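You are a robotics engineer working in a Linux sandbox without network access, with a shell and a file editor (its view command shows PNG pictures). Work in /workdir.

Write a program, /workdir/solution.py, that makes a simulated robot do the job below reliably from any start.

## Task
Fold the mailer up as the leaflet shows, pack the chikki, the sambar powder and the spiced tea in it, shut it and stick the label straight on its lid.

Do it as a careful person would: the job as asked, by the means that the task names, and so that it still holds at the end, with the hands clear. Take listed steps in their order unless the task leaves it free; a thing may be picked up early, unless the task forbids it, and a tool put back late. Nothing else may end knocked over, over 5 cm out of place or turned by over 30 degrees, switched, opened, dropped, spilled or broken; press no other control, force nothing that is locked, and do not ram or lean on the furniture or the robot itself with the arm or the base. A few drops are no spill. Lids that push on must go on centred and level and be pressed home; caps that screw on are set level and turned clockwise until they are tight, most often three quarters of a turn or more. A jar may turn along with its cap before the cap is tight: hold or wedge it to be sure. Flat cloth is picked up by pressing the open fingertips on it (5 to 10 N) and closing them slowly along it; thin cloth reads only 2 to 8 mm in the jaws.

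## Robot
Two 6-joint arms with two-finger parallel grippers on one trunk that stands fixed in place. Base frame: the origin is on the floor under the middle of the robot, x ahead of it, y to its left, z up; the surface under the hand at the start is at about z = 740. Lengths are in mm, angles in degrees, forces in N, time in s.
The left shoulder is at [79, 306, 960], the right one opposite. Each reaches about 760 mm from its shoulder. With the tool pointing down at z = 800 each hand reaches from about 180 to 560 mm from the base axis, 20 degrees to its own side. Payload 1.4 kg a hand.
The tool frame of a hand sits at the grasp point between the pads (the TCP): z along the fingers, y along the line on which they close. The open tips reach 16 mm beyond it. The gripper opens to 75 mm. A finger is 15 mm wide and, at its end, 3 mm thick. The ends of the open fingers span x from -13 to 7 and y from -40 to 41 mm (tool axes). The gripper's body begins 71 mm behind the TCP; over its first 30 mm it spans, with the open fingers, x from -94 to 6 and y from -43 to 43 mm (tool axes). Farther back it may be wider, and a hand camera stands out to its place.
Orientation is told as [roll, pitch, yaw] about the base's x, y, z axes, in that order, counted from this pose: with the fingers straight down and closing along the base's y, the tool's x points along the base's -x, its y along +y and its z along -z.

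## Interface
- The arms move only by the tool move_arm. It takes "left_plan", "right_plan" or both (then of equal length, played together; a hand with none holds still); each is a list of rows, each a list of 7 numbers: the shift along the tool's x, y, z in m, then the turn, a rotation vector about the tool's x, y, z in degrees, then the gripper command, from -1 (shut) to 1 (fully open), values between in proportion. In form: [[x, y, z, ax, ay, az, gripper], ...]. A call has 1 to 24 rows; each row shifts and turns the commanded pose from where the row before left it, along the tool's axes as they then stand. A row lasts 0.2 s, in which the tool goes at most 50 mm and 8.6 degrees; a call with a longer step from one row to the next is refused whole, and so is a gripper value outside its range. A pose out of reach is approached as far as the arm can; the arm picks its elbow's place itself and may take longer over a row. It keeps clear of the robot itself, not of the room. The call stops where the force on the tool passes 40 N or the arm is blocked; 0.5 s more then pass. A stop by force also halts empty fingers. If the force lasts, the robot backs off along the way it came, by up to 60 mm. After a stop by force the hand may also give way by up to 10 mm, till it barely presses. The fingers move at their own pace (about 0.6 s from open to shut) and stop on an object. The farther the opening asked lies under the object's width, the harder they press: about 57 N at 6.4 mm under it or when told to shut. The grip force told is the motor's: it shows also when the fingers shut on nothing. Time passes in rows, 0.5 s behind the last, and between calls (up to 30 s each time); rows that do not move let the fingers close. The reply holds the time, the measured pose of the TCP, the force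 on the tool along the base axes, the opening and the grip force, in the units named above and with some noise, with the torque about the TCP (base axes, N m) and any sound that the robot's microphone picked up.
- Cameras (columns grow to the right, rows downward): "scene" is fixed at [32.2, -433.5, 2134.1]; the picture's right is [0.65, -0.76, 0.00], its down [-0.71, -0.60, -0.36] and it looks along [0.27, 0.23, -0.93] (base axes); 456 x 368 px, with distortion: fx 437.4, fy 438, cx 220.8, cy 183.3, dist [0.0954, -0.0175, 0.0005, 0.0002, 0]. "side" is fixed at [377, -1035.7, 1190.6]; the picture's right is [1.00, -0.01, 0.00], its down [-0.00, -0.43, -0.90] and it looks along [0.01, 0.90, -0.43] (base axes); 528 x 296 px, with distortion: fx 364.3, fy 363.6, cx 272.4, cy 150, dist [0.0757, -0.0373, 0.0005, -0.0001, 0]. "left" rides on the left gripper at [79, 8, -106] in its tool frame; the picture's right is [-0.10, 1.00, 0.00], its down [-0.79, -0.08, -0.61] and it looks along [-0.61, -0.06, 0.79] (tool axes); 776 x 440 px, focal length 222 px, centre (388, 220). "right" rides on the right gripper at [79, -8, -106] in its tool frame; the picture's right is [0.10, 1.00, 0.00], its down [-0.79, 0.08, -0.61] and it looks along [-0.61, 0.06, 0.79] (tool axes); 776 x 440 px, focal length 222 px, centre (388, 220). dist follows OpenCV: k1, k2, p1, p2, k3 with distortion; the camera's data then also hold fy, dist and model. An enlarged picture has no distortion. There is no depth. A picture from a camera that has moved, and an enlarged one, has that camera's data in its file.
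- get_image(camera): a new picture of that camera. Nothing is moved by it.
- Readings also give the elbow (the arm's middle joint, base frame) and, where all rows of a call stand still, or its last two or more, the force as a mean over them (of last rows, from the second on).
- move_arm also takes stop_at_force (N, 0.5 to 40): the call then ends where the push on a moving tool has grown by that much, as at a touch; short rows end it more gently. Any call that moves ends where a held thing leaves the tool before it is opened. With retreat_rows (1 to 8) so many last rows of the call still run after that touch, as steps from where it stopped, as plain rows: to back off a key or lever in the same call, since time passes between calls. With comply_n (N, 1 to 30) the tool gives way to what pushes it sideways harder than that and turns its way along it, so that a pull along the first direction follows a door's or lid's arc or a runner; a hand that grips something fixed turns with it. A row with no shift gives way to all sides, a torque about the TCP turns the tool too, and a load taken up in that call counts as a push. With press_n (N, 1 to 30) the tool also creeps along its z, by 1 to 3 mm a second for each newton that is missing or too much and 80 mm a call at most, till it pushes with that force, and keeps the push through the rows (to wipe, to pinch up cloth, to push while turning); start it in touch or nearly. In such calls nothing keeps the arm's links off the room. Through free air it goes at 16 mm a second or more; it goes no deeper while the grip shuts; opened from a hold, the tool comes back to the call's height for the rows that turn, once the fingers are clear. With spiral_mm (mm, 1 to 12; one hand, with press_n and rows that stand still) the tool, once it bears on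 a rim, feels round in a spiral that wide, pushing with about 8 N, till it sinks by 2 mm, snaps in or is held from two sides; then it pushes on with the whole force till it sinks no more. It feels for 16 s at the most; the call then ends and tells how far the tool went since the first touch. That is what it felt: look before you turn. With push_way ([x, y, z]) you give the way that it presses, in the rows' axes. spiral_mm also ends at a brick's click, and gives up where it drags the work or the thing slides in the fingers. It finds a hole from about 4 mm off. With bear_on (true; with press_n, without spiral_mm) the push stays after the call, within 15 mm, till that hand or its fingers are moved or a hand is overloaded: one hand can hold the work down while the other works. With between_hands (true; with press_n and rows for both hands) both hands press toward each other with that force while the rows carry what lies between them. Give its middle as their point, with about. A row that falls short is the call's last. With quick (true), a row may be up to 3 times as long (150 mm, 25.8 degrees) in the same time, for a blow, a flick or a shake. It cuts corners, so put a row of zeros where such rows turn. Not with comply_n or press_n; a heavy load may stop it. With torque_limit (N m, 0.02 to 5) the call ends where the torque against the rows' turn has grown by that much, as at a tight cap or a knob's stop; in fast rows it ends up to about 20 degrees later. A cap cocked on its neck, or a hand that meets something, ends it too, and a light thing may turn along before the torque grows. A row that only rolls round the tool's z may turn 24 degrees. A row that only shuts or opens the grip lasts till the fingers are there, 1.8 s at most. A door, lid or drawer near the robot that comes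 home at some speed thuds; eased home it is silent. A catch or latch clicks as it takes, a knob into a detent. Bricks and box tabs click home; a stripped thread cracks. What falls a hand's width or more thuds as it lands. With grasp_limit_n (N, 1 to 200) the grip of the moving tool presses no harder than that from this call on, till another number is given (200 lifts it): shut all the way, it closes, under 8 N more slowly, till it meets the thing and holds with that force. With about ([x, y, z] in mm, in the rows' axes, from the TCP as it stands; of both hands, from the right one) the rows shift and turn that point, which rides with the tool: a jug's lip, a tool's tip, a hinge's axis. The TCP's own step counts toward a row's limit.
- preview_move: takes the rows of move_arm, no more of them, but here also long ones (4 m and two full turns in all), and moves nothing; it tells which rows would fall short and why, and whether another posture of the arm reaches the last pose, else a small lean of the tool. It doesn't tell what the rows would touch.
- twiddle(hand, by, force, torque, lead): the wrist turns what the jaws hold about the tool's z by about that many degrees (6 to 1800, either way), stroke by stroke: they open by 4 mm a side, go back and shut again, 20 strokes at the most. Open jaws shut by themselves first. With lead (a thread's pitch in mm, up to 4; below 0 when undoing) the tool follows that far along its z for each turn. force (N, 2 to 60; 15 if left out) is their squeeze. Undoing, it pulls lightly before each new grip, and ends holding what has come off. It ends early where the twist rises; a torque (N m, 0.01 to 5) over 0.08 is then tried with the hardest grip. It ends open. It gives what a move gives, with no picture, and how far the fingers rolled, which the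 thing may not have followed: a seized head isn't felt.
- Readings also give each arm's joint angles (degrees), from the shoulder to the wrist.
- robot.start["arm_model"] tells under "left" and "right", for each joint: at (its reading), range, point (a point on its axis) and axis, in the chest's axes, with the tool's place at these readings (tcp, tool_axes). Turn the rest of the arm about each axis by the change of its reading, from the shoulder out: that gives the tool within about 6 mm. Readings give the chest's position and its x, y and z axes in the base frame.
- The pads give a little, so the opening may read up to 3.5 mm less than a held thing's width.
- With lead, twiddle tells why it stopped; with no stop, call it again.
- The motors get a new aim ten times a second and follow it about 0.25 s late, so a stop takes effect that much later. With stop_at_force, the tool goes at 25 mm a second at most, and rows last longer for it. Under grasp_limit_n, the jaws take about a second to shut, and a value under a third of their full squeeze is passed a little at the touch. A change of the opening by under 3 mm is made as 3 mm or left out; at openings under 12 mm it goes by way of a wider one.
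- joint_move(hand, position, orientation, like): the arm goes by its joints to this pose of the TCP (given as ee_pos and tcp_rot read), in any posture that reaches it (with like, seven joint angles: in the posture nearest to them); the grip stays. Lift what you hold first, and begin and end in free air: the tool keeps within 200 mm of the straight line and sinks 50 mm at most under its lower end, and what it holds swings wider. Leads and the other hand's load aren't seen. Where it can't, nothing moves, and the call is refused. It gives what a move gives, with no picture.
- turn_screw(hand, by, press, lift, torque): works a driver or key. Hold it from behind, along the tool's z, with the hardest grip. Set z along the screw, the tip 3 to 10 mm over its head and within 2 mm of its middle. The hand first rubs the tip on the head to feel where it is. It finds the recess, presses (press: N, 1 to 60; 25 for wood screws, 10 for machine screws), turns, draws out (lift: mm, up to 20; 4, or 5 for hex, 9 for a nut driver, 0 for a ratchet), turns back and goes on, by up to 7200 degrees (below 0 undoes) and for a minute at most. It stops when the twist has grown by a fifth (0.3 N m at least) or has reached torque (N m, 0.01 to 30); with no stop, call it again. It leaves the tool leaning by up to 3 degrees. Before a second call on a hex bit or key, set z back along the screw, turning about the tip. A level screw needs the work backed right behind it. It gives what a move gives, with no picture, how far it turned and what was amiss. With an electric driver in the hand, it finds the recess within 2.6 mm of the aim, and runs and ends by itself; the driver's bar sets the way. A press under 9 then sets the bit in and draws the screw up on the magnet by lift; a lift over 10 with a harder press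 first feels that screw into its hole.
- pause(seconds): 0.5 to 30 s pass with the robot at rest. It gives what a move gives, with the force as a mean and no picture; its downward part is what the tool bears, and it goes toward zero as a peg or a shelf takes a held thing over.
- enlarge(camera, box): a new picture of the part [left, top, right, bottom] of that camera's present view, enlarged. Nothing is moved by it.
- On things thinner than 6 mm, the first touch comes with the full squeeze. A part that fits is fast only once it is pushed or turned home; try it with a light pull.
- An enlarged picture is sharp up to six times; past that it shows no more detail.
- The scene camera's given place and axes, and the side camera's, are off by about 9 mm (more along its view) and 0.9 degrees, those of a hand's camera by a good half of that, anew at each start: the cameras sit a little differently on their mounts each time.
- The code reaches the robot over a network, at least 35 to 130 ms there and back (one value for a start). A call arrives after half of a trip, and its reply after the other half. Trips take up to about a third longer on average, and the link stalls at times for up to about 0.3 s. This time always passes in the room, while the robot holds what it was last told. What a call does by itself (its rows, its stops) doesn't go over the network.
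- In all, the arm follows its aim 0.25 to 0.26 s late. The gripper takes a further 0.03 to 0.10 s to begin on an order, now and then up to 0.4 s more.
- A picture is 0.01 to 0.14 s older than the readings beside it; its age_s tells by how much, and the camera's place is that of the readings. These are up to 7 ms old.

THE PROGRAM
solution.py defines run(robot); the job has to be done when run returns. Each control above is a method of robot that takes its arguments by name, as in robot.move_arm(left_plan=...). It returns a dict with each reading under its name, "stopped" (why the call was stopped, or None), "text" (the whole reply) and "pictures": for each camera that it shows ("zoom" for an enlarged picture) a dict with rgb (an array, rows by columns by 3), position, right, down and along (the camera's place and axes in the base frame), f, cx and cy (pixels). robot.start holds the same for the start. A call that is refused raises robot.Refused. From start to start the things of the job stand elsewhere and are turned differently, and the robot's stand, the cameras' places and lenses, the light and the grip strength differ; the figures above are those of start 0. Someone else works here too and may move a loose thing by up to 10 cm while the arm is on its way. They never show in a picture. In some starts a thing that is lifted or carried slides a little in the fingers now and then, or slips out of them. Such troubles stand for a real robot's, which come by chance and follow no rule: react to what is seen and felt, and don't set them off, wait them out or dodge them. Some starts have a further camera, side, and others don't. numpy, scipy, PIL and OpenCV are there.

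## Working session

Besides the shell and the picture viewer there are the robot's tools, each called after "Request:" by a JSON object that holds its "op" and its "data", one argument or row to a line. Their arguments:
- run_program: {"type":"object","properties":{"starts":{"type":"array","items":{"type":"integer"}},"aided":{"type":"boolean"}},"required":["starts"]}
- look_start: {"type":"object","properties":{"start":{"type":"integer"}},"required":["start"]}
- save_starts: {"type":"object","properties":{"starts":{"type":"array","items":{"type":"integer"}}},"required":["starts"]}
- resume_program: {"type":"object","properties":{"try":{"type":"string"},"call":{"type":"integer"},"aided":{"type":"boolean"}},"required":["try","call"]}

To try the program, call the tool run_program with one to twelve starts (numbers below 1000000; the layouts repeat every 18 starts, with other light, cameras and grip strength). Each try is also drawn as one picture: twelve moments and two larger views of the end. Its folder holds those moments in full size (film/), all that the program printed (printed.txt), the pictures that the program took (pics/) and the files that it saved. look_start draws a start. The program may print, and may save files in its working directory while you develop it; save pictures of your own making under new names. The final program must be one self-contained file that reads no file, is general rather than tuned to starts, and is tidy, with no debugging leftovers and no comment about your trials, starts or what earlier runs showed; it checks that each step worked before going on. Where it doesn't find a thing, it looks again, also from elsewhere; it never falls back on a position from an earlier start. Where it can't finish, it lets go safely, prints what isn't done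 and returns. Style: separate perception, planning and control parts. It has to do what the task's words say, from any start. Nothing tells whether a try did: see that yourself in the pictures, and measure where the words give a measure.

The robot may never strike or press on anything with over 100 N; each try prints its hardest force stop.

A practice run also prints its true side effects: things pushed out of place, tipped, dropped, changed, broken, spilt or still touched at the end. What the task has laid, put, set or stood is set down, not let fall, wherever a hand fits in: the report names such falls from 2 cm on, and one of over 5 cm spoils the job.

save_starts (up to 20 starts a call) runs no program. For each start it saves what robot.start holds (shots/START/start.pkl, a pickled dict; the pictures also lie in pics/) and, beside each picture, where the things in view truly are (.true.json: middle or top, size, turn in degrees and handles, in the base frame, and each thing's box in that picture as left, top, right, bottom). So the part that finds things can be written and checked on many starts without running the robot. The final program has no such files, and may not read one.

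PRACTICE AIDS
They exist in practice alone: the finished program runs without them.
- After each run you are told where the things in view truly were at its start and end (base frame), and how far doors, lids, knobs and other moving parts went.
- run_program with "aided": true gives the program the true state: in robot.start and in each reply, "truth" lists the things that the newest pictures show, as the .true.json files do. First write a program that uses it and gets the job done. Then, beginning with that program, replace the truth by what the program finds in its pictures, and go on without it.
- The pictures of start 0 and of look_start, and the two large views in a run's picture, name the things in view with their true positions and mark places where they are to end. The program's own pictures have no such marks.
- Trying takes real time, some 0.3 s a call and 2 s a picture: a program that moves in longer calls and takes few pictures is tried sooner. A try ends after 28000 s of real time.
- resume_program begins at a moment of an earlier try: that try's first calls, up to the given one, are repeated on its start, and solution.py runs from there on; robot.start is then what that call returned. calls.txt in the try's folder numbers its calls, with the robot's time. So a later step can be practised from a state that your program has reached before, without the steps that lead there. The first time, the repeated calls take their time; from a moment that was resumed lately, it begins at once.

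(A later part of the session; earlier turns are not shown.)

```bash
cd /workdir && cat parts/34_belief.py && cat dev/e2.py && cat dev/h.py | head -150
```

```text
# ============================================================================
# Perception: what is known of the mailer and of the robot's own errors
# ============================================================================

class Belief:
    """A Kalman filter over the mailer's place, its crease angles and the errors of each camera's pose."""

    PLACE, FOLDS = slice(0, 4), slice(4, 4 + len(NAMES))

    def __init__(self, eyes):
        """eyes: for each camera an object with the values of its errors and their SPREAD."""
        spreads = [np.r_[100, 100, 6, 50, np.full(len(NAMES), 0.3)]] + [eye.SPREAD for eye in eyes]
        ends = np.cumsum([len(spread) for spread in spreads])
        self.values, self.covariance = np.zeros(ends[-1]), np.diag(np.concatenate(spreads) ** 2)
        self.values[2] = 740
        self.part = {eye: np.arange(first, last) for eye, first, last in zip(eyes, ends, ends[1:])}
        for eye, part in self.part.items():
            eye.values = self.values[part[0]:part[-1] + 1]

    @property
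    def frame(self):
        return pose(self.values[:3], rot(EZ * self.values[3]))

    @property
    def angles(self):
        return dict(zip(NAMES, self.values[self.FOLDS].tolist()))

    def index(self, name):
        return self.FOLDS.start + NAMES.index(name)

    def spread(self, name):
        return np.sqrt(self.covariance[self.index(name), self.index(name)])

    def assume(self, index, value, spread):
        self.values[index] = value
        self.covariance[index], self.covariance[:, index] = 0, 0
        self.covariance[index, index] = np.square(spread)

    def expect(self, name, angle, spread):
        self.assume(self.index(name), angle, spread)

    def loosen(self, shift=0.0, turn=0.0, folds=0.0):
        """Allows for what may have moved unseen."""
        added = np.r_[shift, shift, 0, turn, np.broadcast_to(folds, len(NAMES))] ** 2
        self.covariance[np.diag_indices(len(added))] += added

    def new_posture(self, errors, q):
        local, kept = self.part[errors][errors.LOCAL], 0.97 * errors.likeness(q)
        self.values[local] *= kept
        self.covariance[local] *= kept
        self.covariance[:, local] *= kept
        self.covariance[local, local] += (1 - kept ** 2) * errors.SPREAD[errors.LOCAL] ** 2
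        errors.posture = q

    def slopes(self, measure, indices):
        """How a function of the belief changes with each of these values."""
        start = measure()
        result = np.zeros((len(start), len(self.values)))
        for index in indices:
            self.values[index] += 0.01
            result[:, index] = (measure() - start) / 0.01
            self.values[index] -= 0.01
        return result

    def observe(self, measure, seen, noise, indices):
        """Takes in that a function of the belief was seen to have this value."""
        prior, information = self.values.copy(), np.diag(np.broadcast_to(noise, len(seen)) ** -2.0)
        for _ in range(3):
            slopes = self.slopes(measure, indices)
            across = self.covariance @ slopes.T
            surprise = seen - measure() + slopes @ (self.values - prior)
            self.values[:] = prior + across @ np.linalg.solve(slopes @ across + np.linalg.inv(information), surprise)
        self.settle(slopes, information)

    def settle(self, slopes, information):
        """Narrows the covariance by what a measurement told."""
        across = self.covariance @ slopes.T
        self.covariance -= across @ np.linalg.solve(np.eye(len(slopes)) + information @ slopes @ across,
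                                                    information @ across.T)
        self.covariance = (self.covariance + self.covariance.T) / 2


class Fit:
    """Bends the belief till its sketch of the mailer lies on the edges in one picture."""

    NOISE = 2.0  # pixels; well above the scatter, since neighbouring points err alike

    def __init__(self, belief, view, eye, camera):
        """camera: a function that gives the camera's pose in the base frame as now believed."""
        self.belief, self.view, self.camera = belief, view, camera
        self.prior = belief.values.copy()
        start = inverse(camera()) @ belief.frame
        rigid = belief.slopes(lambda: difference(start, inverse(camera()) @ belief.frame),
                              np.r_[0:4, belief.part[eye]])
        self.slopes = np.vstack([rigid, np.eye(len(self.prior))[belief.FOLDS]])
        self.across = belief.covariance @ self.slopes.T
        self.information = np.zeros((len(self.slopes),) * 2)

    def sketch(self):
        return Sketch(self.view, inverse(self.belief.frame) @ self.camera(), self.belief.angles)

    def learn_card(self):
        frames = all_placed(self.belief.angles)[BLANK.panel_at(BLANK.inside)]
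        points = np.einsum("nij,nj->ni", frames[:, :3, :3], BLANK.inside) + frames[:, :3, 3]
        seen = apply(inverse(self.camera()) @ self.belief.frame, points)
        self.view.learn_card(self.view.at(self.view.project(seen[self.view.shows(seen)])))

    def refine(self, width=1.0, rounds=8):
        """Draws each edge point to the edges near it, the likelier the harder, while the search narrows."""
        values, spread = self.belief.values, self.slopes @ self.across
        search, same = spread * width ** 2, np.eye(len(spread))
        for _ in range(rounds):
            sketch = self.sketch()
            if len(sketch.pixels) < 10:
                return
            slopes, start = sketch.slopes, self.slopes @ (values - self.prior)
            variance = np.minimum(dot(slopes @ search, slopes), 25 ** 2) + 0.6
            offsets, strengths = sketch.edges(min(2.5 * np.sqrt(variance.max()) + 2, 60))
            change = start
            for _ in range(3):
                misses = offsets - (slopes @ (change - start))[:, None]
                chances = strengths * np.exp(-0.5 * misses ** 2 / variance[:, None])
                total = chances.sum(1) + 1e-9
                targets = dot(chances, offsets) / total + slopes @ start
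                weights = total / (total + 0.15) * np.minimum(total, 1) ** 0.3 / (self.NOISE ** 2 + 2 * variance)
                self.information = slopes.T @ (slopes * weights[:, None])
                pull = np.linalg.solve(same + self.information @ spread, slopes.T @ (weights * targets))
                change = spread @ pull
            values[:] = self.prior + self.across @ pull
            search = 0.35 * search + 0.65 * width * np.linalg.solve(same + spread @ self.information, spread)

    def locate(self, yaws, reach):
        """Moves the believed mailer to where its outline best covers the card-coloured part of the table."""
        belief, cell = self.belief, 6
        frame, camera = belief.frame, self.camera()
        count = int(reach / cell) + 60
        ground = np.mgrid[-count:count + 1, -count:count + 1].transpose(1, 2, 0) * cell + frame[:2, 3]
        seen = apply(inverse(camera), np.dstack([ground, np.full(ground.shape[:2], frame[2, 3])]))
        evidence = (self.view.cardness(self.view.at(self.view.project(seen))) - 0.5) * self.view.shows(seen)
        frames, found = all_placed(belief.angles), []
        for yaw in yaws:
            shadow = np.zeros((121, 121), np.uint8)
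            for place, panel in zip(frames, PANELS.values()):
                corners = apply(pose(frame[:3, 3], rot(EZ * yaw)) @ place, np.insert(panel.outline, 2, CARD, 1))
                rays = corners - camera[:3, 3]
                cast_on = camera[:3, 3] + rays * (frame[2, 3] - camera[2, 3]) / np.minimum(rays[:, 2:], -20)
                cv2.fillPoly(shadow, [np.int32((cast_on - frame[:3, 3])[:, 1::-1] / cell + 60.5)], 1)
            pattern = 2 * np.float32(shadow) - cv2.dilate(shadow, np.ones((11, 11)))
            _, score, _, where = cv2.minMaxLoc(cv2.matchTemplate(np.float32(evidence), pattern, cv2.TM_CCORR))
            found.append((score, *ground[where[1] + 60, where[0] + 60], yaw))
        return max(found)[1:]

    def scatter(self, chance):
        """Starts from a belief drawn at random, to get out of a wrong fit."""
        root = np.linalg.cholesky(self.slopes @ self.across + 1e-6 * np.eye(len(self.slopes)))
        self.belief.values[:] += 0.6 * self.across @ np.linalg.solve(root.T, chance.normal(size=len(root)))

    def accept(self):
        self.belief.settle(self.slopes, self.information)
def snap(h,tag):
    p=RB.get_image(camera=h.name)['pictures'][h.name]
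    DATA.append(dict(n=RB.n,tag=tag,cam=h.name,pic=p,reply={k:v for k,v in m.reply.items() if k!='pictures'},truth=dict(TRUE),ang=dict(TANG),state=state(),command=h.command))
def main(robot):
    import time; t0=time.time()
    begin(robot); survey()
    m.play({h:spaced(h.aim,[Aim((360,h.sign*300,1000),rot(EY*-18)@FINGERS_DOWN,75)],40,6) for h in m.hands})
    for h in m.hands: snap(h,'far')
    for h in m.hands:
        foot=h.linkage.foot*(1,1,0); c=M[:3,3]*(1,1,0); d=min(np.linalg.norm(c-foot),420); p=foot+unit(c-foot)*d+EZ*M[2,3]; Z=rot(EZ*(heading(c-foot)+h.sign*45))
        for i,(z,r) in enumerate(((55,np.eye(3)),(80,rot(EX*-h.sign*25)@rot(EZ*-h.sign*90)),(80,rot(EY*-25)@rot(EX*h.sign*15)@rot(EZ*-h.sign*30)))):
            swing(h,Aim(p+EZ*z,Z@r@FINGERS_DOWN,75).into(inverse(M)),keep=True); look(h,need=0.2)
            if i==0: fingertips(h)
        swing(h,Aim((300,h.sign*380,950),FINGERS_DOWN,75).into(inverse(M)),keep=True)
    for h,n in ((L,'sambar powder'),(R,'chikki'),(R,'spiced tea')):
        t=TRUE[n]; C=inverse(M)@pose((*t['centre'][:2],M[2,3]),rot(EZ*t['yaw']))
        g=lambda k,u:Aim((0,0,7+u),rot(EY*k[0])@rot(EZ*k[1])@FINGERS_DOWN,75).into(C)
        k=best_of(h,{k:[(g(k,60),{},[],30)] for k in itertools.product((0,-10,10,-20,20,-30,30),(0,180))},n,False)
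        swing(h,g(k,60),keep=True); snap(h,n)
    t=TRUE['label']; C=inverse(M)@pose(t['centre'],rot(EZ*t['yaw']))
    k=best_of(R,{k:[(label_grip(k,40,35,10).into(C),{},[],25)] for k in itertools.product(range(-60,76,15),(25,35,45),SIDES)},'label',False)
    swing(R,label_grip(k,40,35,10).into(C),keep=True); snap(R,'label'); swing(R,Aim((300,-380,950),FINGERS_DOWN,75).into(inverse(M)),keep=True)
    h=L if M[1,3]>0 else R; N=8; G=pose((0,0,0),rot(EZ*(12 if M[1,0]<-0.99 else np.clip(wrap(-90-B.values[3]),-15,15)))); G[:3,3]=M[:3,:3].T@vec(0,25,0)
    g=lambda k,t,u=0:Aim((0,0,3+u),rot(EZ*k[0])@rot(EY*k[1])@FINGERS_DOWN,75,(6 if k[1]<0 else -5 if k[1]>0 else 0,0,16)).into(blend(np.eye(4),G,t))
    k=best_of(h,{k:[(g(k,t),{},['table']+NAMES,30) for t in (0,1)] for k in itertools.product(range(0,360,15),(0,-15,15))},'drag',False)
    swing(h,g(k,0,40),keep=True); look(h); T=Track(h); T(g(k,0,10)); T(g(k,0),g(k,0).but(push=(0,0,-N)),step=4,gain=0,tag='down'); d=unit(G[:3,3])
    for a in (0,.5): T(*[g(k,t).but(push=-EZ*N+0.4*N*d) for t in np.linspace(a,a+.5,5)[1:]],gain=vec(.5,.5,0),tag=a,step=10)
    T(g(k,1).but(push=-EZ*N),gain=0,tag='end'); unhold(h); goal=M@G; P('goal',goal[:3,3],heading(goal[:,0])); B.assume([0,1,3],[*goal[:2,3],heading(goal[:,0])],[10,10,4]); fix(); look(h,need=0.2); P('real s',time.time()-t0)
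import pickle
np.set_printoptions(precision=1,suppress=True,linewidth=200)
LOGF=open('log.txt','w')
def P(*a): print(*a,file=LOGF,flush=True)
def tool(z,y):
    z=unit(np.array(z,float)); y=np.array(y,float); y=unit(y-z*(y@z)); return np.stack([cross(y,z),y,z],1)
def stance(cam,lean=0,pitch=0):
    '''cam: heading (deg, mailer frame) the camera stands toward; lean: hand body toward +X; pitch: fingers point toward +Y'''
    return rot(EX*pitch)@rot(EY*lean)@rot(EZ*(cam-180))@FINGERS_DOWN
TNAMES={'mailer front wall':'front','mailer back wall':'back','mailer lid':'lid','mailer tuck flap':'flap'}
for s_,w_ in ((1,'right'),(-1,'left')):
    TNAMES.update({f'mailer {w_} front ear':('front ear',s_),f'mailer {w_} back ear':('back ear',s_),f'mailer {w_} outer wall':('outer',s_),f'mailer {w_} wall top':('top',s_),f'mailer {w_} inner wall':('inner',s_),f'mailer {w_} lid wing':('wing',s_),f'mailer {w_} wing':('wing',s_)})
def short(k): return k if isinstance(k,str) else ''.join(w[0] for w in k[0].split())+'+-'[k[1]<0]
class Count:
    def __init__(s,robot,n): s.r,s.n,s.start,s.Refused=robot,n,robot.start,robot.Refused
    def __getattr__(s,k):
        def f(**a):
            s.n+=1; r=getattr(s.r,k)(**a); s.last=r; upd(r); return r
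        return f
TANG={}; ANG={}; M=np.eye(4); TRUE={}; BLOCKS=[]; DATA=[]; SHOTS=[0]
def upd(r):
    for t in r.get('truth',[]):
        TRUE[t['name']]=t
        if t['name'] in TNAMES and 'now' in t: TANG[TNAMES[t['name']]]=t['now']
def fix(): M[:]=B.frame; ANG.update(B.angles)
def tr():
    t=TRUE.get('mailer'); seen=[TNAMES.get(x['name']) for x in RB.last.get('truth',[])]
    return ('T%s y%s t%s '%([int(c) for c in t['centre']],t['yaw'],t['tilt']) if t else '')+' '.join('%s=%d'%(short(k),round(v)) for k,v in TANG.items() if abs(v)>1.5 and k in seen and k not in EXTRA.get('mute',()))
def est(): return 'E%s '%B.values[:4]+' '.join('%s=%d'%(short(k),round(v)) for k,v in B.angles.items() if abs(v)>1.5 and k not in EXTRA.get('mute',()))
def show(h,tag=''):
    Mi=inverse(M); a=h.aim; P('#%d'%RB.n,tag,h.name[0],'aim',apply(Mi,a.place),'is',apply(Mi@h.tcp,a.on),'F',h.force@M[:3,:3],'o%.0f'%np.linalg.norm(other(h).force),'g%.1f/%.0f'%(h.gap,m.reply[h.name+'_grip_force']),(m.reply['stopped'] or '')[:90],*[l[:200] for l in m.reply['text'].split('\n') if any(w in l for w in ('sound','hear','short','clear','reach'))],tr())
def other(h): return R if h is L else L
def room(h,ang=None,touched=(),arm=True): return Room(M,ang or ANG,BLOCKS,other(h).balls() if arm else None,touched)
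def balls(h,a): return arm_balls(h.errors,h.errors.reading_for(a.into(M).tcp)[0],a.gap)
def score(h,a,ang=None,touched=(),working=28,arm=True):
    d=room(h,ang,touched,arm).eases(balls(h,a),working); d['reach']=h.margin(a.into(M))/14; n=min(d,key=d.get); return '%.2f%s'%(d[n],short(n))
def plan(h,steps,arm=True,tag=''):
    """steps: (aim, rotations, angle changes, touched, working) in the mailer frame"""
    aims,least=choose_stances(h.errors,[(a.into(M),M[:3,:3]@r,room(h,{**ANG,**an},t,arm),w) for a,r,an,t,w in steps])
    aims=[a.into(inverse(M)) for a in aims]
    P('plan',tag,h.name[0],'%.2f'%least,*['%s(%s)'%(score(h,a,{**ANG,**st[2]},st[3],st[4],arm),desc(a.rotation)) for a,st in zip(aims,steps)])
    return aims
def desc(r): return 't%d>%d c%d'%(round(np.degrees(np.arccos(np.clip(-r[2,2],-1,1)))),round(heading(-r[:,2])),round(heading(r[:,0])))
def go(h,*aims,tag=None,ok=False,**k):
    lo=min(h.margin(a.into(M)) for a in aims); g=min(arm_gap(balls(h,a),other(h).balls()) for a in aims)
    if g<12: P('  arms gap',round(g))
    if g<-5: raise Halt('arms')
    why=m.go(h,[a.into(M) for a in aims],**k)
    if tag is not None or why or lo<4: show(h,str(tag)+('' if lo>4 else ' MARGIN %d'%lo))
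    if why: P('   TEXT',m.reply['stopped'],'|',' '.join(l for l in m.reply['text'].split('\n') if ':' not in l or 'heard' in l)[:300])
    if why and not ok: raise Halt(why)
    return why
class Halt(Exception): pass
def park(h,z=130,x=230,y=-10):
    s=-h.sign; swing(h,Aim((s*x,y,z),stance(90-90*s,s*15),h.aim.gap),keep=True)
def run(robot):
    try: main(robot)
    except Halt as e: P('HALT',e)
    except Exception:
        import traceback; P(traceback.format_exc()[-900:])
    pickle.dump(DATA,open('data.pkl','wb'))
def both(la,ra,step=20,turn=5,tag=None,**k):
    lw,rw=[],[]; l0,r0=L.aim,R.aim
    for a,b in zip(la,ra):
        a,b=a.into(M),b.into(M); n=max(len(spaced(l0,[a],step,turn)),len(spaced(r0,[b],step,turn)))
        lw+=[l0.toward(a,(i+1)/n) for i in range(n)]; rw+=[r0.toward(b,(i+1)/n) for i in range(n)]; l0,r0=a,b
    why=m.play({L:lw,R:rw},**k)
    if tag is not None or why: show(L,tag); show(R,tag)
    return why
def swing(h,a,touched=(),keep=False,load=None):
    q,mar=h.errors.reading_for(a.into(M).tcp)
    if mar<3: P('swing margin',h.name,round(mar),q)
    o=other(h)
    if arm_gap(balls(h,a),o.balls())<40 and not o.aim.push.any() and not keep: park(o)
    way,least=route(room(h,touched=touched),h.errors,h.aim_q,q,a.gap,load)
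    if least<15: P('  route room',round(least),len(way),score(h,a,working=0))
    why=m.travel(h,way,a.into(M))
    if why: show(h,'swing'); raise Halt(why)
    d=difference(h.reading,h.command)
    if np.linalg.norm(d[:3])>9 or np.linalg.norm(d[3:])>4: P('  DESYNC',h.name,d); m.resync(h)
def here(h): return h.aim.into(inverse(M))
def wait(s,tag=None):
    m.take(RB.pause(seconds=s))
    if tag is not None: P('#%d'%RB.n,tag,tr())
def pic(c): RB.get_image(camera=c); P('#%d'%RB.n,'pic',c,tr())
def zoom(c,p,half=60):
    if c in('left','right'): C=(L if c=='left' else R).camera(); f,cx,cy=222,388,220
    else: p0=START['pictures'][c]; C=camera_pose(p0); f,cx,cy=p0['f'],p0['cx'],p0['cy']
    d=apply(inverse(C)@M,p); u,v=cx+f*d[0]/d[2],cy+f*d[1]/d[2]
    return RB.enlarge(camera=c,box=[int(u-half),int(v-half*.6),int(u+half),int(v+half*.6)])
def view_of0(h,picture):
    view=View(picture); C=inverse(h.camera())
    for o in m.hands: view.hide(apply(C,o.balls()),RADII)
    return view
def draw(view,sk,txt=''):
    im=np.clip(view.rgb,0,255).astype(np.uint8).copy(); mt=sk.matches()
    for p,q in zip(sk.pixels,mt): cv2.circle(im,(int(p[0]*4),int(p[1]*4)),4,(0,255,0) if q>.4 else (255,0,0),-1,shift=2)
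    cv2.putText(im,txt,(5,430),0,0.6,(255,255,0),2); return im
def fit_best(h,view):
    base=B.values.copy(),B.covariance.copy(); best=None; rng=np.random.default_rng(0); local=B.part[h.errors][h.errors.LOCAL]
    for attempt in range(8):
        B.values[:],B.covariance=base[0],base[1].copy()
        if attempt: B.loosen(5,1.5,[1]+[6]*16); B.covariance[local,local]+=np.r_[[0.5]*3,[2]*3]**2
        f=Fit(B,view,h.errors,h.camera); f.learn_card()
        if attempt>1: B.values[:]+=0.6*f.across@np.linalg.solve(np.linalg.cholesky(f.slopes@f.across+1e-6*np.eye(len(f.slopes))).T,rng.normal(size=len(f.slopes)))
        f.refine(1 if attempt<2 else 0.6,14 if attempt else 8); q,n=f.quality(); q-=0.12*(attempt>0)
        if best is None or q>best[0]: best=q,n,attempt,f,B.values.copy(),B.covariance.copy()
        if best[0]>(0.68 if attempt==0 else 0.55) or n<30: break
    q,n,attempt,f,B.values[:],B.covariance=best
    return f,(q,n,attempt),base
def look(h,tag='',scans={},quiet=False,need=0.38):
    picture=RB.get_image(camera=h.name)['pictures'][h.name]
    h.q=h.linkage.solve(camera_pose(picture)@inverse(h.errors.mount))[0]
    DATA.append(dict(n=RB.n,cam=h.name,pic=picture,reply={k:v for k,v in m.reply.items() if k!='pictures'},truth=dict(TRUE),ang=dict(TANG),state=state(),command=h.command))
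    B.new_posture(h.errors,h.q); B.loosen(0.3,0.1,[0.2]+[1.2]*16); view=view_of(h,picture); t0=apply(inverse(B.frame)@h.tcp,(0,0,16))
    for name,c in scans.items():
        f=Fit(B,view,h.errors,h.camera); f.learn_card(); a,sc=f.scan(name,c); B.expect(name,a,4)
    f,q,base=fit_best(h,view); cv2.imwrite('look_%03d.png'%RB.n,draw(view,f.sketch(),'%d %s %s %.2f'%(RB.n,h.name,tag,q[0]))[...,::-1])
    if q[0]>need: f.accept()
    else: B.values[:],B.covariance=base
    for o in m.hands: o.rebase()
    fix()
    if not quiet or q[0]<0.7: P('#%d'%RB.n,'look',tag,h.name[0],'q%.2f/%d/%d'%q,'d',apply(inverse(B.frame)@h.tcp,(0,0,16))-t0,est(),tr())
    if q[0]<=need and q[1]>60: raise Halt('lost')
    return q[0]
def state(): return dict(values=B.values.copy(),cov=B.covariance.copy(),postures=[h.errors.posture for h in m.hands],true=dict(TRUE),hands=[(h.command,h.aim_q,h.lead,vars(h.aim)) for h in m.hands],extra=dict(EXTRA))
EXTRA={}
def done(tag=''):
    S={k:v for k,v in START.items() if k not in('pictures','truth','text')}; S['pictures']={k:{a:b for a,b in v.items() if a!='rgb'} for k,v in START['pictures'].items()}; pickle.dump((RB.n,state(),S),open('state_%d.pkl'%RB.n,'wb')); P('== #%d %s'%(RB.n,tag),est())
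def setup(start):
    global m,L,R,B
    m=Motion(type('S',(),{'start':start})); L,R=m.hands; B=Belief([L.errors,R.errors])
def restore(st):
    B.values[:]=st['values']; B.covariance[:]=st['cov']; L.errors.posture,R.errors.posture=st['postures']; TRUE.update(st['true']); fix(); blocks()
def blocks():
    BLOCKS[:]=[Block(pose((*t['centre'][:2],740),rot(EZ*t['yaw'])),t['size']) for n,t in TRUE.items() if n in('chikki','sambar powder','spiced tea','label feeder')]
def begin(robot,free=True):
    global RB,START
    n=0
    if 'STATE' in globals():
        import base64; n,st,START=pickle.loads(base64.b64decode(STATE))
    else: START=robot.start
    RB=Count(robot,n); RB.last=robot.start; setup(START); m.robot=RB; upd(robot.start); blocks()
    m.take(robot.start if 'left_ee_pos' in robot.start else RB.pause(seconds=0.5))
    if n: restore(st)
    for h in m.hands: h.restart(h.gap if h.gap>1 else 0)
    if n and 'hands' in st:
        EXTRA.update(st['extra'])
        for h,x in zip(m.hands,st['hands']): h.command,h.aim_q,h.lead=x[:3]; h.aim=Aim(**x[3])
    elif n and free:
```

```bash
cd /workdir && sed -n 196,300p dev/ops.py
```

```text
    T(scoop(pitch,228,1),scoop(pitch,218,2).but(push=(-s*1,0,0)),step=6,gain=0)
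    a=grip(way[0],pitch); T(*[scoop(pitch,218,2).toward(a,t) for t in (.25,.5,.75,1,1,1)],gain=0,tag='shut')
    for a,b in zip(way,way[1:]):
        T(*[grip({k:a[k]+(b[k]-a[k])*t for k in a},pitch) for t in (.25,.5,.75,1)],gain=0.5,step=20)
    wait(3); show(h); end=strip(s,52,16,14)
    T(*[grip({k:b[k]+(end[k]-b[k])*t for k in a},pitch) for t in (.25,.5,.75,1)],gain=0,step=20)
    go(h,*[grip(end,pitch,25)]*3,grip(end,pitch,25,45),ok=True); expect({k:(v,7) for k,v in end.items()}); moved(2,1); look(h,'raised')
def roll_aim(s,alpha,lean,pitch,outer=90,d=42,gap=None,y0=-8,off=0):
    """the inner finger's tip on the inner wall at absolute angle alpha, the outer finger at the outer wall"""
    ang=strip(s,outer,alpha-outer); Fr=placed(('inner',s),ang); tip=apply(Fr,(s*(168.1+d),y0,-off)); Rt=side_tool(s,lean,pitch); k=-np.sign(Rt[0,1]*s)
    if gap is None:
        top=apply(placed(('outer',s),ang),(s*161.2,y0,0)); across=-k*Rt[:,1]
        gap=np.clip(max((top-tip)@across,(s*99.7-tip[0])/across[0])+np.interp(alpha,(170,200),(10,0)),0,70)
    back=np.interp(alpha,(150,210),(3.5,0))
    return Aim(tip,Rt,gap,(0,k*(gap/2+back),16))
def roll_side(h,s):
    nm=('inner',s); names=[nm,('outer',s),('top',s)]; o0=ANG['outer',s]; a0=sum(ANG[k] for k in names)
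    path=[(a0,38,o0,60),(110,35,70,60),(135,32,80,60),(160,27,87,60),(180,22,87,None),(200,14,87,None),(220,6,88,None),(240,0,89,None),(255,0,90,None),(270,0,90,None)]
    def opts(pitch): return [(roll_aim(s,a,l,pitch,o,gap=g),strip(s,o,a-o),names+[('front ear',s),('back ear',s)]*(a>170),80) for a,l,o,g in path]
    pitch=best_of(h,{p:opts(p) for p in range(-10,25,5)},'roll')
    first=lambda off:roll_aim(s,sum(ANG[k] for k in names),38,pitch,ANG['outer',s],gap=60,off=off,d=46)
    swing(h,first(25),keep=True); look(h,'roll'); T=Track(h); T(first(12))
    for a,l,o,g in path[1:]:
        x=roll_aim(s,a,l,pitch,o,gap=g,d=46); ang=strip(s,o,a-o); n=placed(nm,ang)[:3,2]; f=n*moment((a-o)/2,112)/46
        x=x.but(push=f*(np.interp(a,(180,220),(1,0)),1,1)-EX*s*np.interp(a,(135,180,220),(0,1.5,0))-EZ*np.interp(a,(180,240),(0,3)))
        T(x,gain=0.5 if a<200 else vec(0,0,0.5),tag=a if a>170 else None,step=10,ok=True); sound()
        if a in(240,): zoom('side',(s*60,0,40),50)
    T(*[x.but(gap=0,place=apply(x.tcp,(0,0,16)),on=(0,0,16))]*4,gain=0,tag='pinch',ok=True); sound(); zoom('side',(s*60,0,40),50); wait(2)
    x=here(h).but(push=(0,0,0)); go(h,*[x.but(gap=30)]*4,tag='open',ok=True); go(h,x.but(gap=30).moved(-x.rotation[:,2]*75),tag='up'); expect({k:(90,4) for k in names}); moved(2,1); look(h,'rolled')
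def sound():
    for l in m.reply['text'].split('\n'):
        if 'click' in l or 'sound' in l.lower() or 'hear' in l: P('   SOUND',l[:200])
def ear_hold(h,name,sweep,N=14):
    w=PANELS[name].parent; o=other(h); swept=np.array([balls(o,a) for a in sweep]); w0=ANG[w]; th=min(ANG[name],86)
    if h.aim.push.any(): unhold(h); m.resync(h)
    g=lambda psi,flip,wa,gap,out=0:ear_grip(name,psi,flip,{w:wa,name:th},gap,r=37,z=36,out=out)
    best=None
    for psi in range(-30,50,5):
        for flip in SIDES:
            e=[]
            for wa,gap,out in ((w0,22,30),(w0,22,0),(90,3,0)):
                a=g(psi,flip,wa,gap,out); d=Room(M,{**ANG,w:wa},BLOCKS,swept if wa==90 else None,[name]).eases(balls(h,a),100); d['reach']=h.margin(a.into(M))/14; e.append(min((v,str(k)) for k,v in d.items()))
            v=min(min(e)[0],1.3)-abs(psi)/200
            if best is None or v>best[0]: best=v,psi,flip,e
    _,psi,flip,e=best; P('ear hold',psi,flip,[('%.2f'%v,k) for v,k in e])
    swing(h,g(psi,flip,w0,22,50)); look(h,'ear hold'); w0=ANG[w]; th=ANG[name]; T=Track(h); T(g(psi,flip,w0,22,30)); T(g(psi,flip,w0,22,0),gain=0.5,tag='at'); T(*[g(psi,flip,w0,0)]*4,gain=0,tag='shut')
    T(*[g(psi,flip,wa,0).but(push=(0,0,-n)) for wa,n in zip(np.linspace(w0,91,6),np.linspace(3,N,6))],gain=0,tag='upright'); expect({w:(90,2)})
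def wall_aim(s,gap,dz=0,N=0,pitch=15,y=-12,lean=0): 
    Rt=side_tool(s,lean,pitch); return Aim(vec(s*94.8,y,40)-Rt[:,2]*dz,Rt,gap,(0,0,16),(0,0,-N))
def wall_hold(h,s,N=12,**k):
    swing(h,wall_aim(s,32,50,**k),keep=True); T=Track(h); T(wall_aim(s,32,32,**k)); T(wall_aim(s,32,0,**k),gain=0.5); T(*[wall_aim(s,0,**k)]*4,wall_aim(s,0,0,N,**k),gain=0,tag='wall held')
def let_go(h,gap=25,back=60):
    x=here(h).but(push=(0,0,0)); go(h,x,*[x.but(gap=gap)]*3,x.but(gap=gap).moved(-x.rotation[:,2]*back),ok=True)
def eases_of(h,aims,rm,working):
    q,mar=h.errors.reading_for(np.array([a.into(M).tcp for a in aims]))
    return np.min([mar/14,*rm.eases(arm_balls(h.errors,q,aims[0].gap),working).values()],0)
def pinch_hold(h,sweep,angles,N=12):
    o=other(h); swept=np.array([balls(o,a) for a in sweep]); s=-h.sign; C=[]
    walls=['front',('outer',s),('top',s),('inner',s),('front ear',s),('back ear',s)]
    if EXTRA.get('held')==h.name and arm_gap(h.balls(),swept)>15 and min(room(h,{**ANG,**an},walls+['base','table'],False).gap(h.balls()) for an in angles)>6: return
    if EXTRA.get('held'): let_go(L if EXTRA['held']=='left' else R); EXTRA['held']=None
    for flip in SIDES:
        for t in range(-45,46,15):
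            C+=[face('front',(s*x,-100),90+t,flip,0,ANG) for x in (30,55,70)]+[face(('outer',s),(s*139,y),90+s*90+t,flip,0,ANG,3.4) for y in (-35,-15,10)]
    e=np.min([eases_of(h,[a.but(gap=12) for a in C],Room(M,{**ANG,**an},BLOCKS,swept if i==0 else None,walls),40) for i,an in enumerate(angles)],0)
    e=np.minimum(e,eases_of(h,[a.but(gap=30).moved(-a.rotation[:,2]*30) for a in C],room(h,None,walls,False),40))
    v=np.minimum(e,1.4)-0.5*(1+np.array([a.rotation[2,2] for a in C])); a=C[v.argmax()]; P('pinch hold',h.name[0],'%.2f'%e[v.argmax()],a.place,desc(a.rotation))
    g=lambda gap,out=0:a.but(gap=gap).moved(-a.rotation[:,2]*out)
    swing(h,g(30,50)); T=Track(h); T(g(30,32)); T(g(30),gain=0.5); T(*[g(0)]*4,g(0).but(push=(0,0,-N)),gain=0); EXTRA['held']=h.name
def bend(h,name,spots,ways,top,hold,lids=(-25,-10,5),leave=None):
    th=ANG[name]; l00=ANG['lid']; rest=max(0.635*(top-10.6),th); ts=np.linspace(0,1,7)
    def g(k,l,t,gap=0,out=0):
        spot,way,flip=k[:3]; return face(name,vec(*spot)-out*vec(cosd(way),sind(way)),way,flip,gap,{**ANG,'lid':l,name:t})
    last=lambda k:leave-14 if leave else np.clip(l00,k[4]-10,k[4]+10)
    def path(k): return [(l00,th)]+[(np.interp(t,(0,.35,1),(l00,k[3],k[4])),th+(top-th)*t) for t in ts[1:]]
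    def opts(k): return [(g(k,l00,th,34,42),{},[name],100)]+[(g(k,l,t,3),{'lid':l,name:t},[name],100) for l,t in path(k)]+[(g(k,last(k),rest,34,38),{'lid':last(k),name:rest},[name],100)]
    O={(sp,w,f,a,b):None for sp in spots for w in ways for f in SIDES for a in lids for b in lids}
    keys=list(O); oo=[opts(k) for k in keys]; least=np.full(len(keys),1.3)
    for i in range(len(oo[0])):
        groups={}
        for j,o in enumerate(oo): groups.setdefault(tuple(o[i][1].values()),[]).append(j)
        for js in groups.values(): least[js]=np.minimum(least[js],eases_of(h,[oo[j][i][0] for j in js],room(h,{**ANG,**oo[js[0]][i][1]},[name],False),100))
    j=(least-np.array([abs(k[3]-l00)+abs(k[4]-k[3]) for k in keys])/200).argmax(); k=keys[j]; P('bend',short(name),h.name[0],k,*[score(h,a,{**ANG,**an},t,w,False) for a,an,t,w in oo[j]])
    if least[j]<0.1: raise Halt('no grip')
    top_hold(other(h),[o[0] for o in oo[j][::2]+oo[j][-2:]],[o[1] for o in oo[j][1::3]])
    swing(h,g(k,l00,th,34,42),keep=True); look(h,'bend',quiet=True); th,l00=ANG[name],ANG['lid']; T=Track(h); T(g(k,l00,th,34,35)); T(g(k,l00,th,34),step=20,gain=0.5); T(*[g(k,l00,th)]*3,gain=0)
    if h.gap<1: raise Halt('missed')
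    p=path(k)
    for i in (0,2,4): T(*[g(k,*x) for a,b in zip(p[i:i+2],p[i+1:i+3]) for x in np.linspace(a,b,5)[1:]],gain=0.3,turn=7)
    wait(hold); show(h)
    le=leave or last(k); T(*[g(k,*x) for x in np.linspace((k[4],top),(le,rest),9)[1:]],gain=0,turn=7)
    if leave: wait(3); le-=14; T(g(k,le,rest),gain=0)
    go(h,*[g(k,le,rest,34)]*3,g(k,le,rest,34,40),ok=True); expect({name:(rest,8),'lid':(le,5)}); moved(2,1); look(h,'bent')
def seat(h,s):
    a=touching(Aim((s*94.8,-15,66),side_tool(s,0,10),0),-EZ); swing(h,a.moved((0,0,40))); look(h,'seat'); T=Track(h); T(a.moved((0,0,10))); T(a,a.but(push=(0,0,-12)),step=4,gain=0,tag='seated'); sound(); unhold(h); show(h)

def walls(s): return ['front',('outer',s),('top',s),('inner',s),('front ear',s),('back ear',s)]
def top_hold(h,sweep,angles,N=14):
    s=-h.sign; steady(h,[(s*94.8,y) for y in (-40,-15)],sweep,N,angles,66,walls(s))
def tracks(Ts,ways,gain=0.5,tag=None,**k):
    why=both(*[[a.moved(T.off) for a in w] for T,w in zip(Ts,ways)],**k)
    for T,w in zip(Ts,ways): T.e=apply(inverse(M)@T.h.tcp,w[-1].on)-w[-1].place; T.off=(T.off-gain*T.e).clip(-30,30)
    if tag is not None: P('#%d'%RB.n,tag,*[x for T in Ts for x in (T.h.name[0],'e',T.e,'F',T.h.force@M[:3,:3])],tr())
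    if why: raise Halt(why)
def wings_in(end=53):
```

```bash
cd /workdir && sed -n 300,392p dev/ops.py | cut -c1-420 | grep -n "^def " ; sed -n 150,200p dev/h.py; cat parts/36_things.py | sed -n 95,185p; ls dev; cat dev/off2.py
```

```text
1:def wings_in(end=53):
27:def drag_box(h,goal):
31:def pack(h,name,x,lean):
42:def flap_force(F,r): return 6.3*np.clip(min(F-ANG['flap'],0.35*F+25),0,None)/r
43:def fold_flap(h,top=118,r=44):
55:def wing_clip(s,l,w,F,off=0,up=0,gap=68,tilt=60):
61:def wings_in(end=52):
76:def flap_clip(l,F,r,x=0,tau=15,cam=0,lift=0,wide=0):
81:def tuck(h):
    elif n and free:
        for h in m.hands: m.resync(h)
def survey():
    B.assume([0,1,3],[400,40,-90],[300,300,90]); fix()
    ways={h:spaced(h.aim,[Aim((310,h.sign*150,990),FINGERS_DOWN,75)],40,6) for h in m.hands}; m.play(ways)
    for h in m.hands:
        p=RB.get_image(camera=h.name)['pictures'][h.name]; view=view_of(h,p); B.new_posture(h.errors,h.q)
        g=np.mgrid[300:600:8,-450:450:8,740:741].reshape(3,-1).T; seen=apply(inverse(h.camera()),g); c=view.at(view.project(seen[view.shows(seen)]))
        t=tint(c)@unit(TINT_OVER_TABLE); table=np.median(c[(t>np.percentile(t,10))&(t<np.percentile(t,45))],0); view.card=table*np.exp([0.3,0.08,-0.11])
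        if h is L:
            x=Fit(B,view,h.errors,h.camera).locate(np.arange(-180,180,4),350); B.assume([0,1,3],x,[30,30,5]); P('located',x)
            v0=B.values.copy(); f=Fit(B,view,h.errors,h.camera); f.learn_card(); f.refine(0.4,10)
        else:
            f=Fit(B,view,h.errors,h.camera); f.learn_card(); f.refine(1,12)
        q=f.quality(); P('survey',q,est(),tr()); f.accept(); cv2.imwrite('look_%03d.png'%RB.n,draw(view,f.sketch())[...,::-1])
        DATA.append(dict(n=RB.n,cam=h.name,pic=p,reply={k:v for k,v in m.reply.items() if k!='pictures'},truth=dict(TRUE),ang=dict(TANG),state=state(),command=h.command))
    for h in m.hands: h.rebase()
    fix(); blocks()
def fingertips(h):
    view=View(RB.enlarge(camera=h.name,box=[283,136,493,255])['pictures']['zoom'])
    tips=np.array([(5.7,s*(h.gap/2+2),16) for s in (-1,1)]); red=view.rgb[...,0]
    pred=lambda:view.project(apply(inverse(h.errors.true_mount()),tips)).ravel()
    dark=red<0.55*np.median(red[:100])+0.45*np.percentile(red[-30:],20); n,lab=cv2.connectedComponents(np.uint8(dark)); seen=[]
    for p in pred().reshape(2,2):
        row=lab[-5]; xs=np.flatnonzero(row); x=xs[np.abs(xs-p[0]-np.sign(p[0]-388)*60).argmin()]
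        ys,xs=np.nonzero(lab==row[x]); seen+=[xs[ys<ys.min()+3].mean(),ys.min()-0.5]
    P('tips',h.name,np.array(seen)-pred()); B.observe(pred,np.array(seen),1.5,B.part[h.errors][16:22]); h.rebase()
def calibrate():
    for h in m.hands:
        m.go(other(h),[Aim((300,-h.sign*380,950),FINGERS_DOWN,75)]); Z=rot(EZ*-B.values[3])
        swing(h,Aim((0,20,45),Z@FINGERS_DOWN,75)); look(h); fingertips(h)
        for p,r in (((0,0,70),rot(EX*-h.sign*25)@rot(EZ*-h.sign*90)),((0,0,70),rot(EY*-25)@rot(EX*h.sign*15)@rot(EZ*-h.sign*30))):
            swing(h,Aim(p,Z@r@FINGERS_DOWN,75)); look(h)
    frames = pose((0, 0, level)) @ flat_poses(np.stack([x, 0 * x, yaw], -1))
    line, score = np.c_[np.zeros(41), np.linspace(-400, 400, 41), np.zeros(41)], 0
    for sight in sights:
        floor, top = (sight.at((line + EX * off) @ np.swapaxes(frames[..., :3, :3], -1, -2) + frames[..., None, :3, 3],
                               sight.light) for off in (-6, 6))
        score += (step(top / (floor + 1e-3), 1.3, 1.8) * (floor > 0)).sum(-1)
    return frames[np.unravel_index(score.argmax(), score.shape)] if score.max() > 20 else pose((150, 0, level))


class Ground:
    """The table top as a map, on which things are sought."""

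    CELL, DEPTH = 6, 620
    GRID = np.mgrid[60:960:CELL, -750:750:CELL].transpose(1, 2, 0).astype(float)

    def __init__(self, sights, level):
        """sights: the Colours of some views."""
        self.level, self.edge = level, find_front_edge(sights, level)
        self.points = np.insert(self.GRID, 2, level, -1)
        self.on_table = np.abs(self.inside(self.points) - self.DEPTH / 2) < self.DEPTH / 2
        seen = np.max([each.at(self.points, each.like["table"]) for each in sights], 0) * self.on_table
        bare = cv2.medianBlur(np.uint8(seen > 0.4), 5)
        self.bare = cv2.distanceTransform(np.pad(bare, 1), cv2.DIST_L2, 5)[1:-1, 1:-1] * self.CELL

    def cell(self, points):
        return np.int32(((points[..., :2] - self.GRID[0, 0]) / self.CELL + 0.5).clip(0, vec(*self.bare.shape) - 1))

    def inside(self, points):
        """How far behind the table's front edge these points lie."""
        return apply(inverse(self.edge), points)[..., 0]

    def spot(self, sights, name, height, width, near=None):
        """The place on the table that shows most of a thing's colour."""
        seen = sum(each.at(self.points + EZ * height, each.like[name]) for each in sights) * self.on_table
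        if near is not None:
            seen *= np.linalg.norm(self.GRID - near[:2], axis=-1) < 170
        seen = cv2.GaussianBlur(seen, (0, 0), width / 3 / self.CELL)
        return pose(self.points[np.unravel_index(seen.argmax(), seen.shape)])

    def carton(self, sights, name, near=None, tumbled=False):
        """A carton, lying flat or, if it has tumbled, maybe on its side; and how well it shows."""
        start, found = self.spot(sights, name, 18, 50, near), []
        for size in [CARTONS[name]] + [CARTONS[name][[0, 2, 1]]] * tumbled:
            outlines = [Outline(each, each.evidence(name), size) for each in sights]
            frame, total, share = fit_outlines(outlines, start, 8, 60)
            found.append((total * (0.9 if found else 1), Block(frame, size), share))
        return max(found, key=lambda each: each[0])[1:]

    def feeder(self, sights, near=None):
        """The feeder's pose, with the label's free end toward its -y, and how well it shows."""
        outlines = [Outline(each, each.evidence("feeder"), FEEDER) for each in sights]
        frame, _, share = fit_outlines(outlines, self.spot(sights, "feeder", 30, 130, near), 20, 40)
        labels = [Outline(each, 2 * each.like["paper"] - 1, LABEL, LABEL_ON_FEEDER) for each in sights]
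        turns = frame @ flat_poses([(0, 0, yaw) for yaw in (0, 90, 180, 270)])
        frame = turns[sum(label.cover(turns)[0] for label in labels).argmax()]
        return fit_outlines(outlines + labels, frame, 4, 3)[0], share

    def leaflet(self, sights, label):
        """The room that the leaflet takes up, leaning back from its foot; None if it isn't near."""
        white = np.zeros(self.GRID.shape[:2], bool)
        for each in sights:
            eye = each.camera[:3, 3]
            past_label = np.linalg.norm(np.cross(units(self.points - eye), label - eye), axis=-1) > 75
            white |= (each.at(self.points, each.like["paper"]) > 0.5) & past_label
        white &= (self.inside(self.points) > 300) & (np.abs(self.GRID[..., 1]) < 520)
        _, parts, stats, _ = cv2.connectedComponentsWithStats(np.uint8(white))
        points = self.GRID[np.isin(parts, 1 + np.flatnonzero(stats[1:, 4] > 150))]
        if len(points) < 100:
            return None
        feet = []
        for yaw in range(-40, 41, 2):
            local = points @ rot(EZ * yaw)[:2, :2]
            foot = local[local[:, 0] < np.percentile(local[:, 0], 0.5) + 15]
            feet.append((len(foot), yaw, foot[:, 0].min(), foot[:, 1].min(), foot[:, 1].max()))
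        _, yaw, x, low, high = max(feet)
        foot = pose(rotation=rot(EZ * yaw)) @ pose((x, (low + high) / 2, self.level), rot(EY * 20))
        return Block(foot @ pose((60, 0, 0)), (120, high - low + 20, 320))


def find_fingertips(views, expected):
    """Where the open fingers end in a hand's pictures: they alone are dark in all of them."""
    light = np.max([view.rgb[..., 0] / view.table[0] for view in views], 0)
    found = []
    for x, y in np.int32(expected):
        patch = cv2.resize(light[y - 25:y + 25, x - 30:x + 30], None, fx=4, fy=4)
        dark = np.uint8(patch < 0.6 * np.percentile(patch[-40:], 15) + 0.4 * np.percentile(patch[:60], 30))
        _, parts, stats, _ = cv2.connectedComponentsWithStats(dark)
        rows, columns = np.nonzero(parts == 1 + stats[1:, 4].argmax())
        tip = vec(columns[rows < rows.min() + 3].mean() + 0.5, rows.min())
        found.append(vec(x - 30, y - 25) + tip / 4 - 0.5)
    return np.array(found)
W.pkl
base0.py
cal1.py
cal2.py
cal3.py
cal4.py
e1.py
e2.py
exp_common.py
h.py
kin.py
lag.py
last.sh
mk.sh
mkstart.py
off.py
off2.py
ops.py
ops_old.py
p1.py
p2.py
p3.py
p4.py
s10.py
state.py
stiff.py
t1.py
t10.py
t11.py
t12.py
t13.py
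t14.py
t15.py
t2.py
t3.py
t4.py
t5.py
t6.py
t7.py
t8.py
t9.py
truth.py
viz.py
import glob,os,sys,time,json,pickle
os.chdir('/workdir/viz')
for f in sorted(glob.glob('/workdir/parts/*.py')): exec(open(f).read())
from PIL import Image
np.set_printoptions(precision=1,suppress=True,linewidth=200)
START=pickle.load(open('/workdir/shots/10/start.pkl','rb')); L,R=Hand('left',START),Hand('right',START)
W=pickle.load(open('/workdir/dev/W.pkl','rb'))
def world(s):
    w=W[s]; G=Ground.__new__(Ground); vars(G).update(w['G'])
    return w['M'],G,[Block(w['F']@pose((0,-15,0)),(124,146,77)),Block(**w['leaf'])],{n:Block(**c) for n,c in w['C'].items()},w['F']
def at(x,y,yaw): return pose((x,y,740),rot(EZ*yaw))
def xyz(F): return '(%.0f %.0f %.0f)'%(F[0,3],F[1,3],heading(F[:,0]))
def nm(m): return type(m).__name__[:5]+m.hand.name[0].upper()
def short(k): return k if isinstance(k,str) else ''.join(str(w)[0] for w in k[0].split())+('+-'[k[1]<0] if k[0]!='thing' else str(k[1]))
def why(m,F,blocks=(),other=None,variant=None):
    e=m.choose(F,blocks,other); o=[]
    if variant is not None: m.variant=variant
    for a,ch in m.stages():
        q,mar=m.hand.errors.reading_for(a.into(F).tcp); d=Room(F,{**m.angles,**ch},blocks,other,m.touched).eases(arm_balls(m.hand.errors,q,a.gap),m.working); lim=Linkage.LIMITS
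        j=np.minimum(q-lim[:,0],lim[:,1]-q); d['J%d'%(j.argmin()+1) if j.min()<=mar+0.01 else 'reach']=mar/14; n=min(d,key=d.get); o.append('%.2f%s'%(d[n],short(n)))
    v=m.variant if not isinstance(m.variant,tuple) else tuple(x for x in m.variant if not (isinstance(x,np.ndarray) and x.ndim==2))
    return '%s %s %.2f %s | %s'%(nm(m),xyz(F),e,v,' '.join(o))
```

```bash
cd /workdir && sed -n 326,341p dev/ops.py; grep -n "def dab\|dab" dev/*.py | head; cat dev/s10.py | tail -30 | cut -c1-400; sed -n 1,94p parts/36_things.py
```

```text
def drag_box(h,goal):
    s=-h.sign; wall_hold(h,s,1); a=wall_aim(s,0,0,1); G=inverse(M)@goal; T=Track(h)
    T(*[a.into(blend(np.eye(4),G,t)) for t in np.linspace(0,1,5)[1:]],step=15); T(a.into(G),tag='dragged'); let_go(h,30)
    B.assume([0,1,3],[*goal[:2,3],heading(goal[:,0])],[6,6,2]); fix(); look(h,'dragged')
def pack(h,name,x,lean):
    t=TRUE[name]; size=np.array(t['size']); C=inverse(M)@pose((*t['centre'][:2],M[2,3]),rot(EZ*t['yaw'])); i=[j for j,b in enumerate(BLOCKS) if np.linalg.norm(b.frame[:2,3]-t['centre'][:2])<5][0]; BLOCKS.pop(i); wide=size[1]
    def grip(k,gap,up=0): return Aim((0,0,7+up),rot(EY*k[0])@rot(EZ*k[1])@FINGERS_DOWN,gap)
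    def slot(k): return turned(vec(x+np.sign(lean)*wide/2,0,4),EY*lean)@pose((x,4,4),rot(EZ*k[2]))
    O={k:[(grip(k,72,u).into(C),{},['table'],30) for u in (0,40)]+[(grip(k,wide+5).into(slot(k)).moved((0,0,u)),{},['table','base']+walls(1)+walls(-1),75) for u in (0,85)] for k in itertools.product((0,-10,10,-20,20,-30,30),(0,180),(90,-90))}
    k=best_of(h,O,name,False); Mi=M.copy(); at=lambda a:a.into(inverse(M)@Mi@C)
    swing(h,at(grip(k,72,50))); T=Track(h); T(at(grip(k,72,25))); T(at(grip(k,72)),step=15,gain=0.5); f0=h.force.copy()
    T(*[at(grip(k,0))]*6,gain=0,grasp_limit_n=28,tag='gripped'); m.play({h:[h.aim.moved((0,0,z)) for z in (10,30,60,100)]+[h.aim.moved((0,0,100))]*3}); show(h,'lifted')
    put=lambda gap,up=0:grip(k,gap).into(slot(k)).moved((0,0,up))
    swing(h,put(0,100),load=apply(inverse(grip(k,0).tcp),[size*(a,b,0) for a in np.linspace(-.5,.5,7) for b in (-.5,0,.5)])); look(h,'carry'); T=Track(h); T(put(0,70)); T(put(0,28),step=20); T(put(0,0 if lean else 3),step=8,gain=0,tag='down',ok=True)
    g=h.gap+6; T(*[put(g,0 if lean else 3)]*4,gain=0,tag='open',ok=True); a=put(g,3); T(a.moved(-a.rotation[:,2]*15),gain=0,step=8); go(h,put(g-10,0).moved(-a.rotation[:,2]*60),put(g-10,0).moved(-a.rotation[:,2]*100),grasp_limit_n=200); moved(2,1); look(h,'packed'); P(TRUE[name])
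def flap_force(F,r): return 6.3*np.clip(min(F-ANG['flap'],0.35*F+25),0,None)/r
START= {'stopped': None, 'clock': 0.0, 'left_ee_pos': [300.6, 397.0, 954.3], 'left_tcp_rot': [1.0, 0.2, 0.3], 'left_wrist_force': [0.0, 0.4, -0.8], 'left_ft_torque': [-0.02, 0.02, 0.0], 'left_finger_gap': 74.9, 'left_grip_force': 0.1, 'left_joint angles': [-18.3, 6.4, 0.0, 103.7, 69.7, 91.0, -18.1], 'left_elbow': [107.1, 316.1, 1221.9], 'right_ee_pos': [322.6, -227.3, 1011.9], 'right_tcp_rot': [0.

# ============================================================================
# Perception: the other things on the table
# ============================================================================

CARTONS = {"sambar powder": vec(85, 48, 22), "chikki": vec(90, 42, 18), "spiced tea": vec(70, 48, 22)}
FEEDER, LABEL = vec(120, 112, 73), vec(60, 90, 0)
LABEL_ON_FEEDER = pose((0, -40, 75))
CORNERS = np.array(list(itertools.product((-0.5, 0.5), (-0.5, 0.5), (0, 1))))
FACES = np.array([(0, 2, 3, 1), (4, 5, 7, 6), (0, 1, 5, 4), (2, 6, 7, 3), (0, 4, 6, 2), (1, 3, 7, 5)])


def flat_poses(places):
    """Poses of rows of x, y and yaw."""
    x, y, yaw = np.moveaxis(np.asarray(places, float), -1, 0)
    result = np.tile(np.eye(4), x.shape + (1, 1))
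    result[..., 0, :], result[..., 1, :] = (np.stack(row, -1) for row in (
        (cosd(yaw), -sind(yaw), 0 * x, x), (sind(yaw), cosd(yaw), 0 * x, y)))
    return result


class Colours:
    """For each pixel of a view, from 0 to 1: how much it looks like each kind of thing."""

    def __init__(self, view, camera):
        self.view, self.camera = view, camera
        self.relative = (view.rgb + 3) / np.float32(view.table + 3)
        red, green = np.moveaxis(tint(view.rgb) - tint(view.table), -1, 0)
        self.light = light = self.relative.mean(-1)
        self.like = {
            "sambar powder": step(red, 0.6, 0.95) * step(green, 0.75, 0.5),
            "chikki": step(green, 0.7, 1.1) * step(red, 0.85, 0.65) * step(red, -0.05, 0.1),
            "spiced tea": step(red, -0.2, -0.45) * step(green, -0.1, 0.1),
            "feeder": step(light, 0.85, 0.7) * step(green, -0.05, -0.11) * step(np.abs(red), 0.2, 0.1),
            "table": step(np.hypot(red, green), 0.16, 0.09) * step(light, 0.4, 0.6) * step(light, 1.55, 1.35),
            "card": view.cardness(view.rgb) * step(light, 0.35, 0.5),
            "paper": step(self.relative.min(-1), 1.15, 1.4)}
        self.open = np.pad(view.robot_depth[2:-2, 2:-2] > 1000, 2)

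    def at(self, points, image):
        """An image's values where these points of the base frame show; 0 where they don't."""
        seen = apply(inverse(self.camera), points)
        return self.view.at(self.view.project(seen), np.float32(image)) * self.view.shows(seen)

    def evidence(self, name):
        """Pixels speak for a thing by its colour, and against it where the table or the card shows."""
        return self.like[name] - (1 - self.like[name]) * np.maximum(self.like["table"], self.like["card"])

    def whiteness(self, frame):
        """Evidence for the label, judged by the lightest part of where it is believed to be."""
        light = self.relative.min(-1)
        white = np.percentile(self.at(apply(frame, LABEL * np.mgrid[-8:9, -8:9, :1].T / 16), light), 85)
        return 2 * step(light / max(white, 0.8), 0.6, 0.85) - 1


class Outline:
    """Sums up the evidence in one picture within the outline of a box that is carried by the pose sought."""

    PARTS = (np.arange(20)[:, None] + 0.5) / 20

    def __init__(self, colours, evidence, size, offset=np.eye(4)):
        self.view, self.camera, self.corners = colours.view, colours.camera, apply(offset, CORNERS * size)
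        self.sums = np.cumsum(np.float32(evidence * colours.open), 1)

    def cover(self, frames):
        """For each pose: the evidence within the outline, summed along its rim, and the outline's area."""
        seen = inverse(self.camera) @ frames
        corners = self.corners @ np.swapaxes(seen[:, :3, :3], 1, 2) + seen[:, None, :3, 3]
        faces = self.view.project(corners)[:, FACES] - (0.5, 0)
        sides = np.roll(faces, -1, 2) - faces
        rims = self.view.at(faces[..., None, :] + sides[..., None, :] * self.PARTS, self.sums).mean(-1)
        areas = dot(faces[..., 0] + sides[..., 0] / 2, sides[..., 1])
        facing = (areas > 0) & (corners[..., 2] > 20).all(-1, keepdims=True)
        return dot(dot(rims, sides[..., 1]), facing), dot(areas, facing)


def fit_outlines(outlines, frame, shift, turn):
    """The pose, near this one and in its plane, that covers most evidence; that evidence; and its best share."""
    chance, middle, spread = np.random.default_rng(0), np.zeros((1, 3)), vec(shift, shift, turn)
    for _ in range(9):
        tries = np.vstack([middle, np.repeat(middle, 150 // len(middle), 0) + spread * chance.normal(size=(150, 3))])
        scores = sum(outline.cover(frame @ flat_poses(tries))[0] for outline in outlines)
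        middle, spread = tries[np.argsort(-scores)[:5]], spread * 0.55
    found = frame @ flat_poses(middle[:1])
    totals, areas = np.hstack([outline.cover(found) for outline in outlines])
    return found[0], totals.sum(), (totals / (areas + 30)).max()


def find_front_edge(sights, level):
    """The pose of the table's front edge, with x onto the table: there the dark floor ends and the top begins.

    Where no edge shows, the table reaches under the robot's body.
    """
    x, yaw = np.mgrid[90:400:3, -30:31]
```

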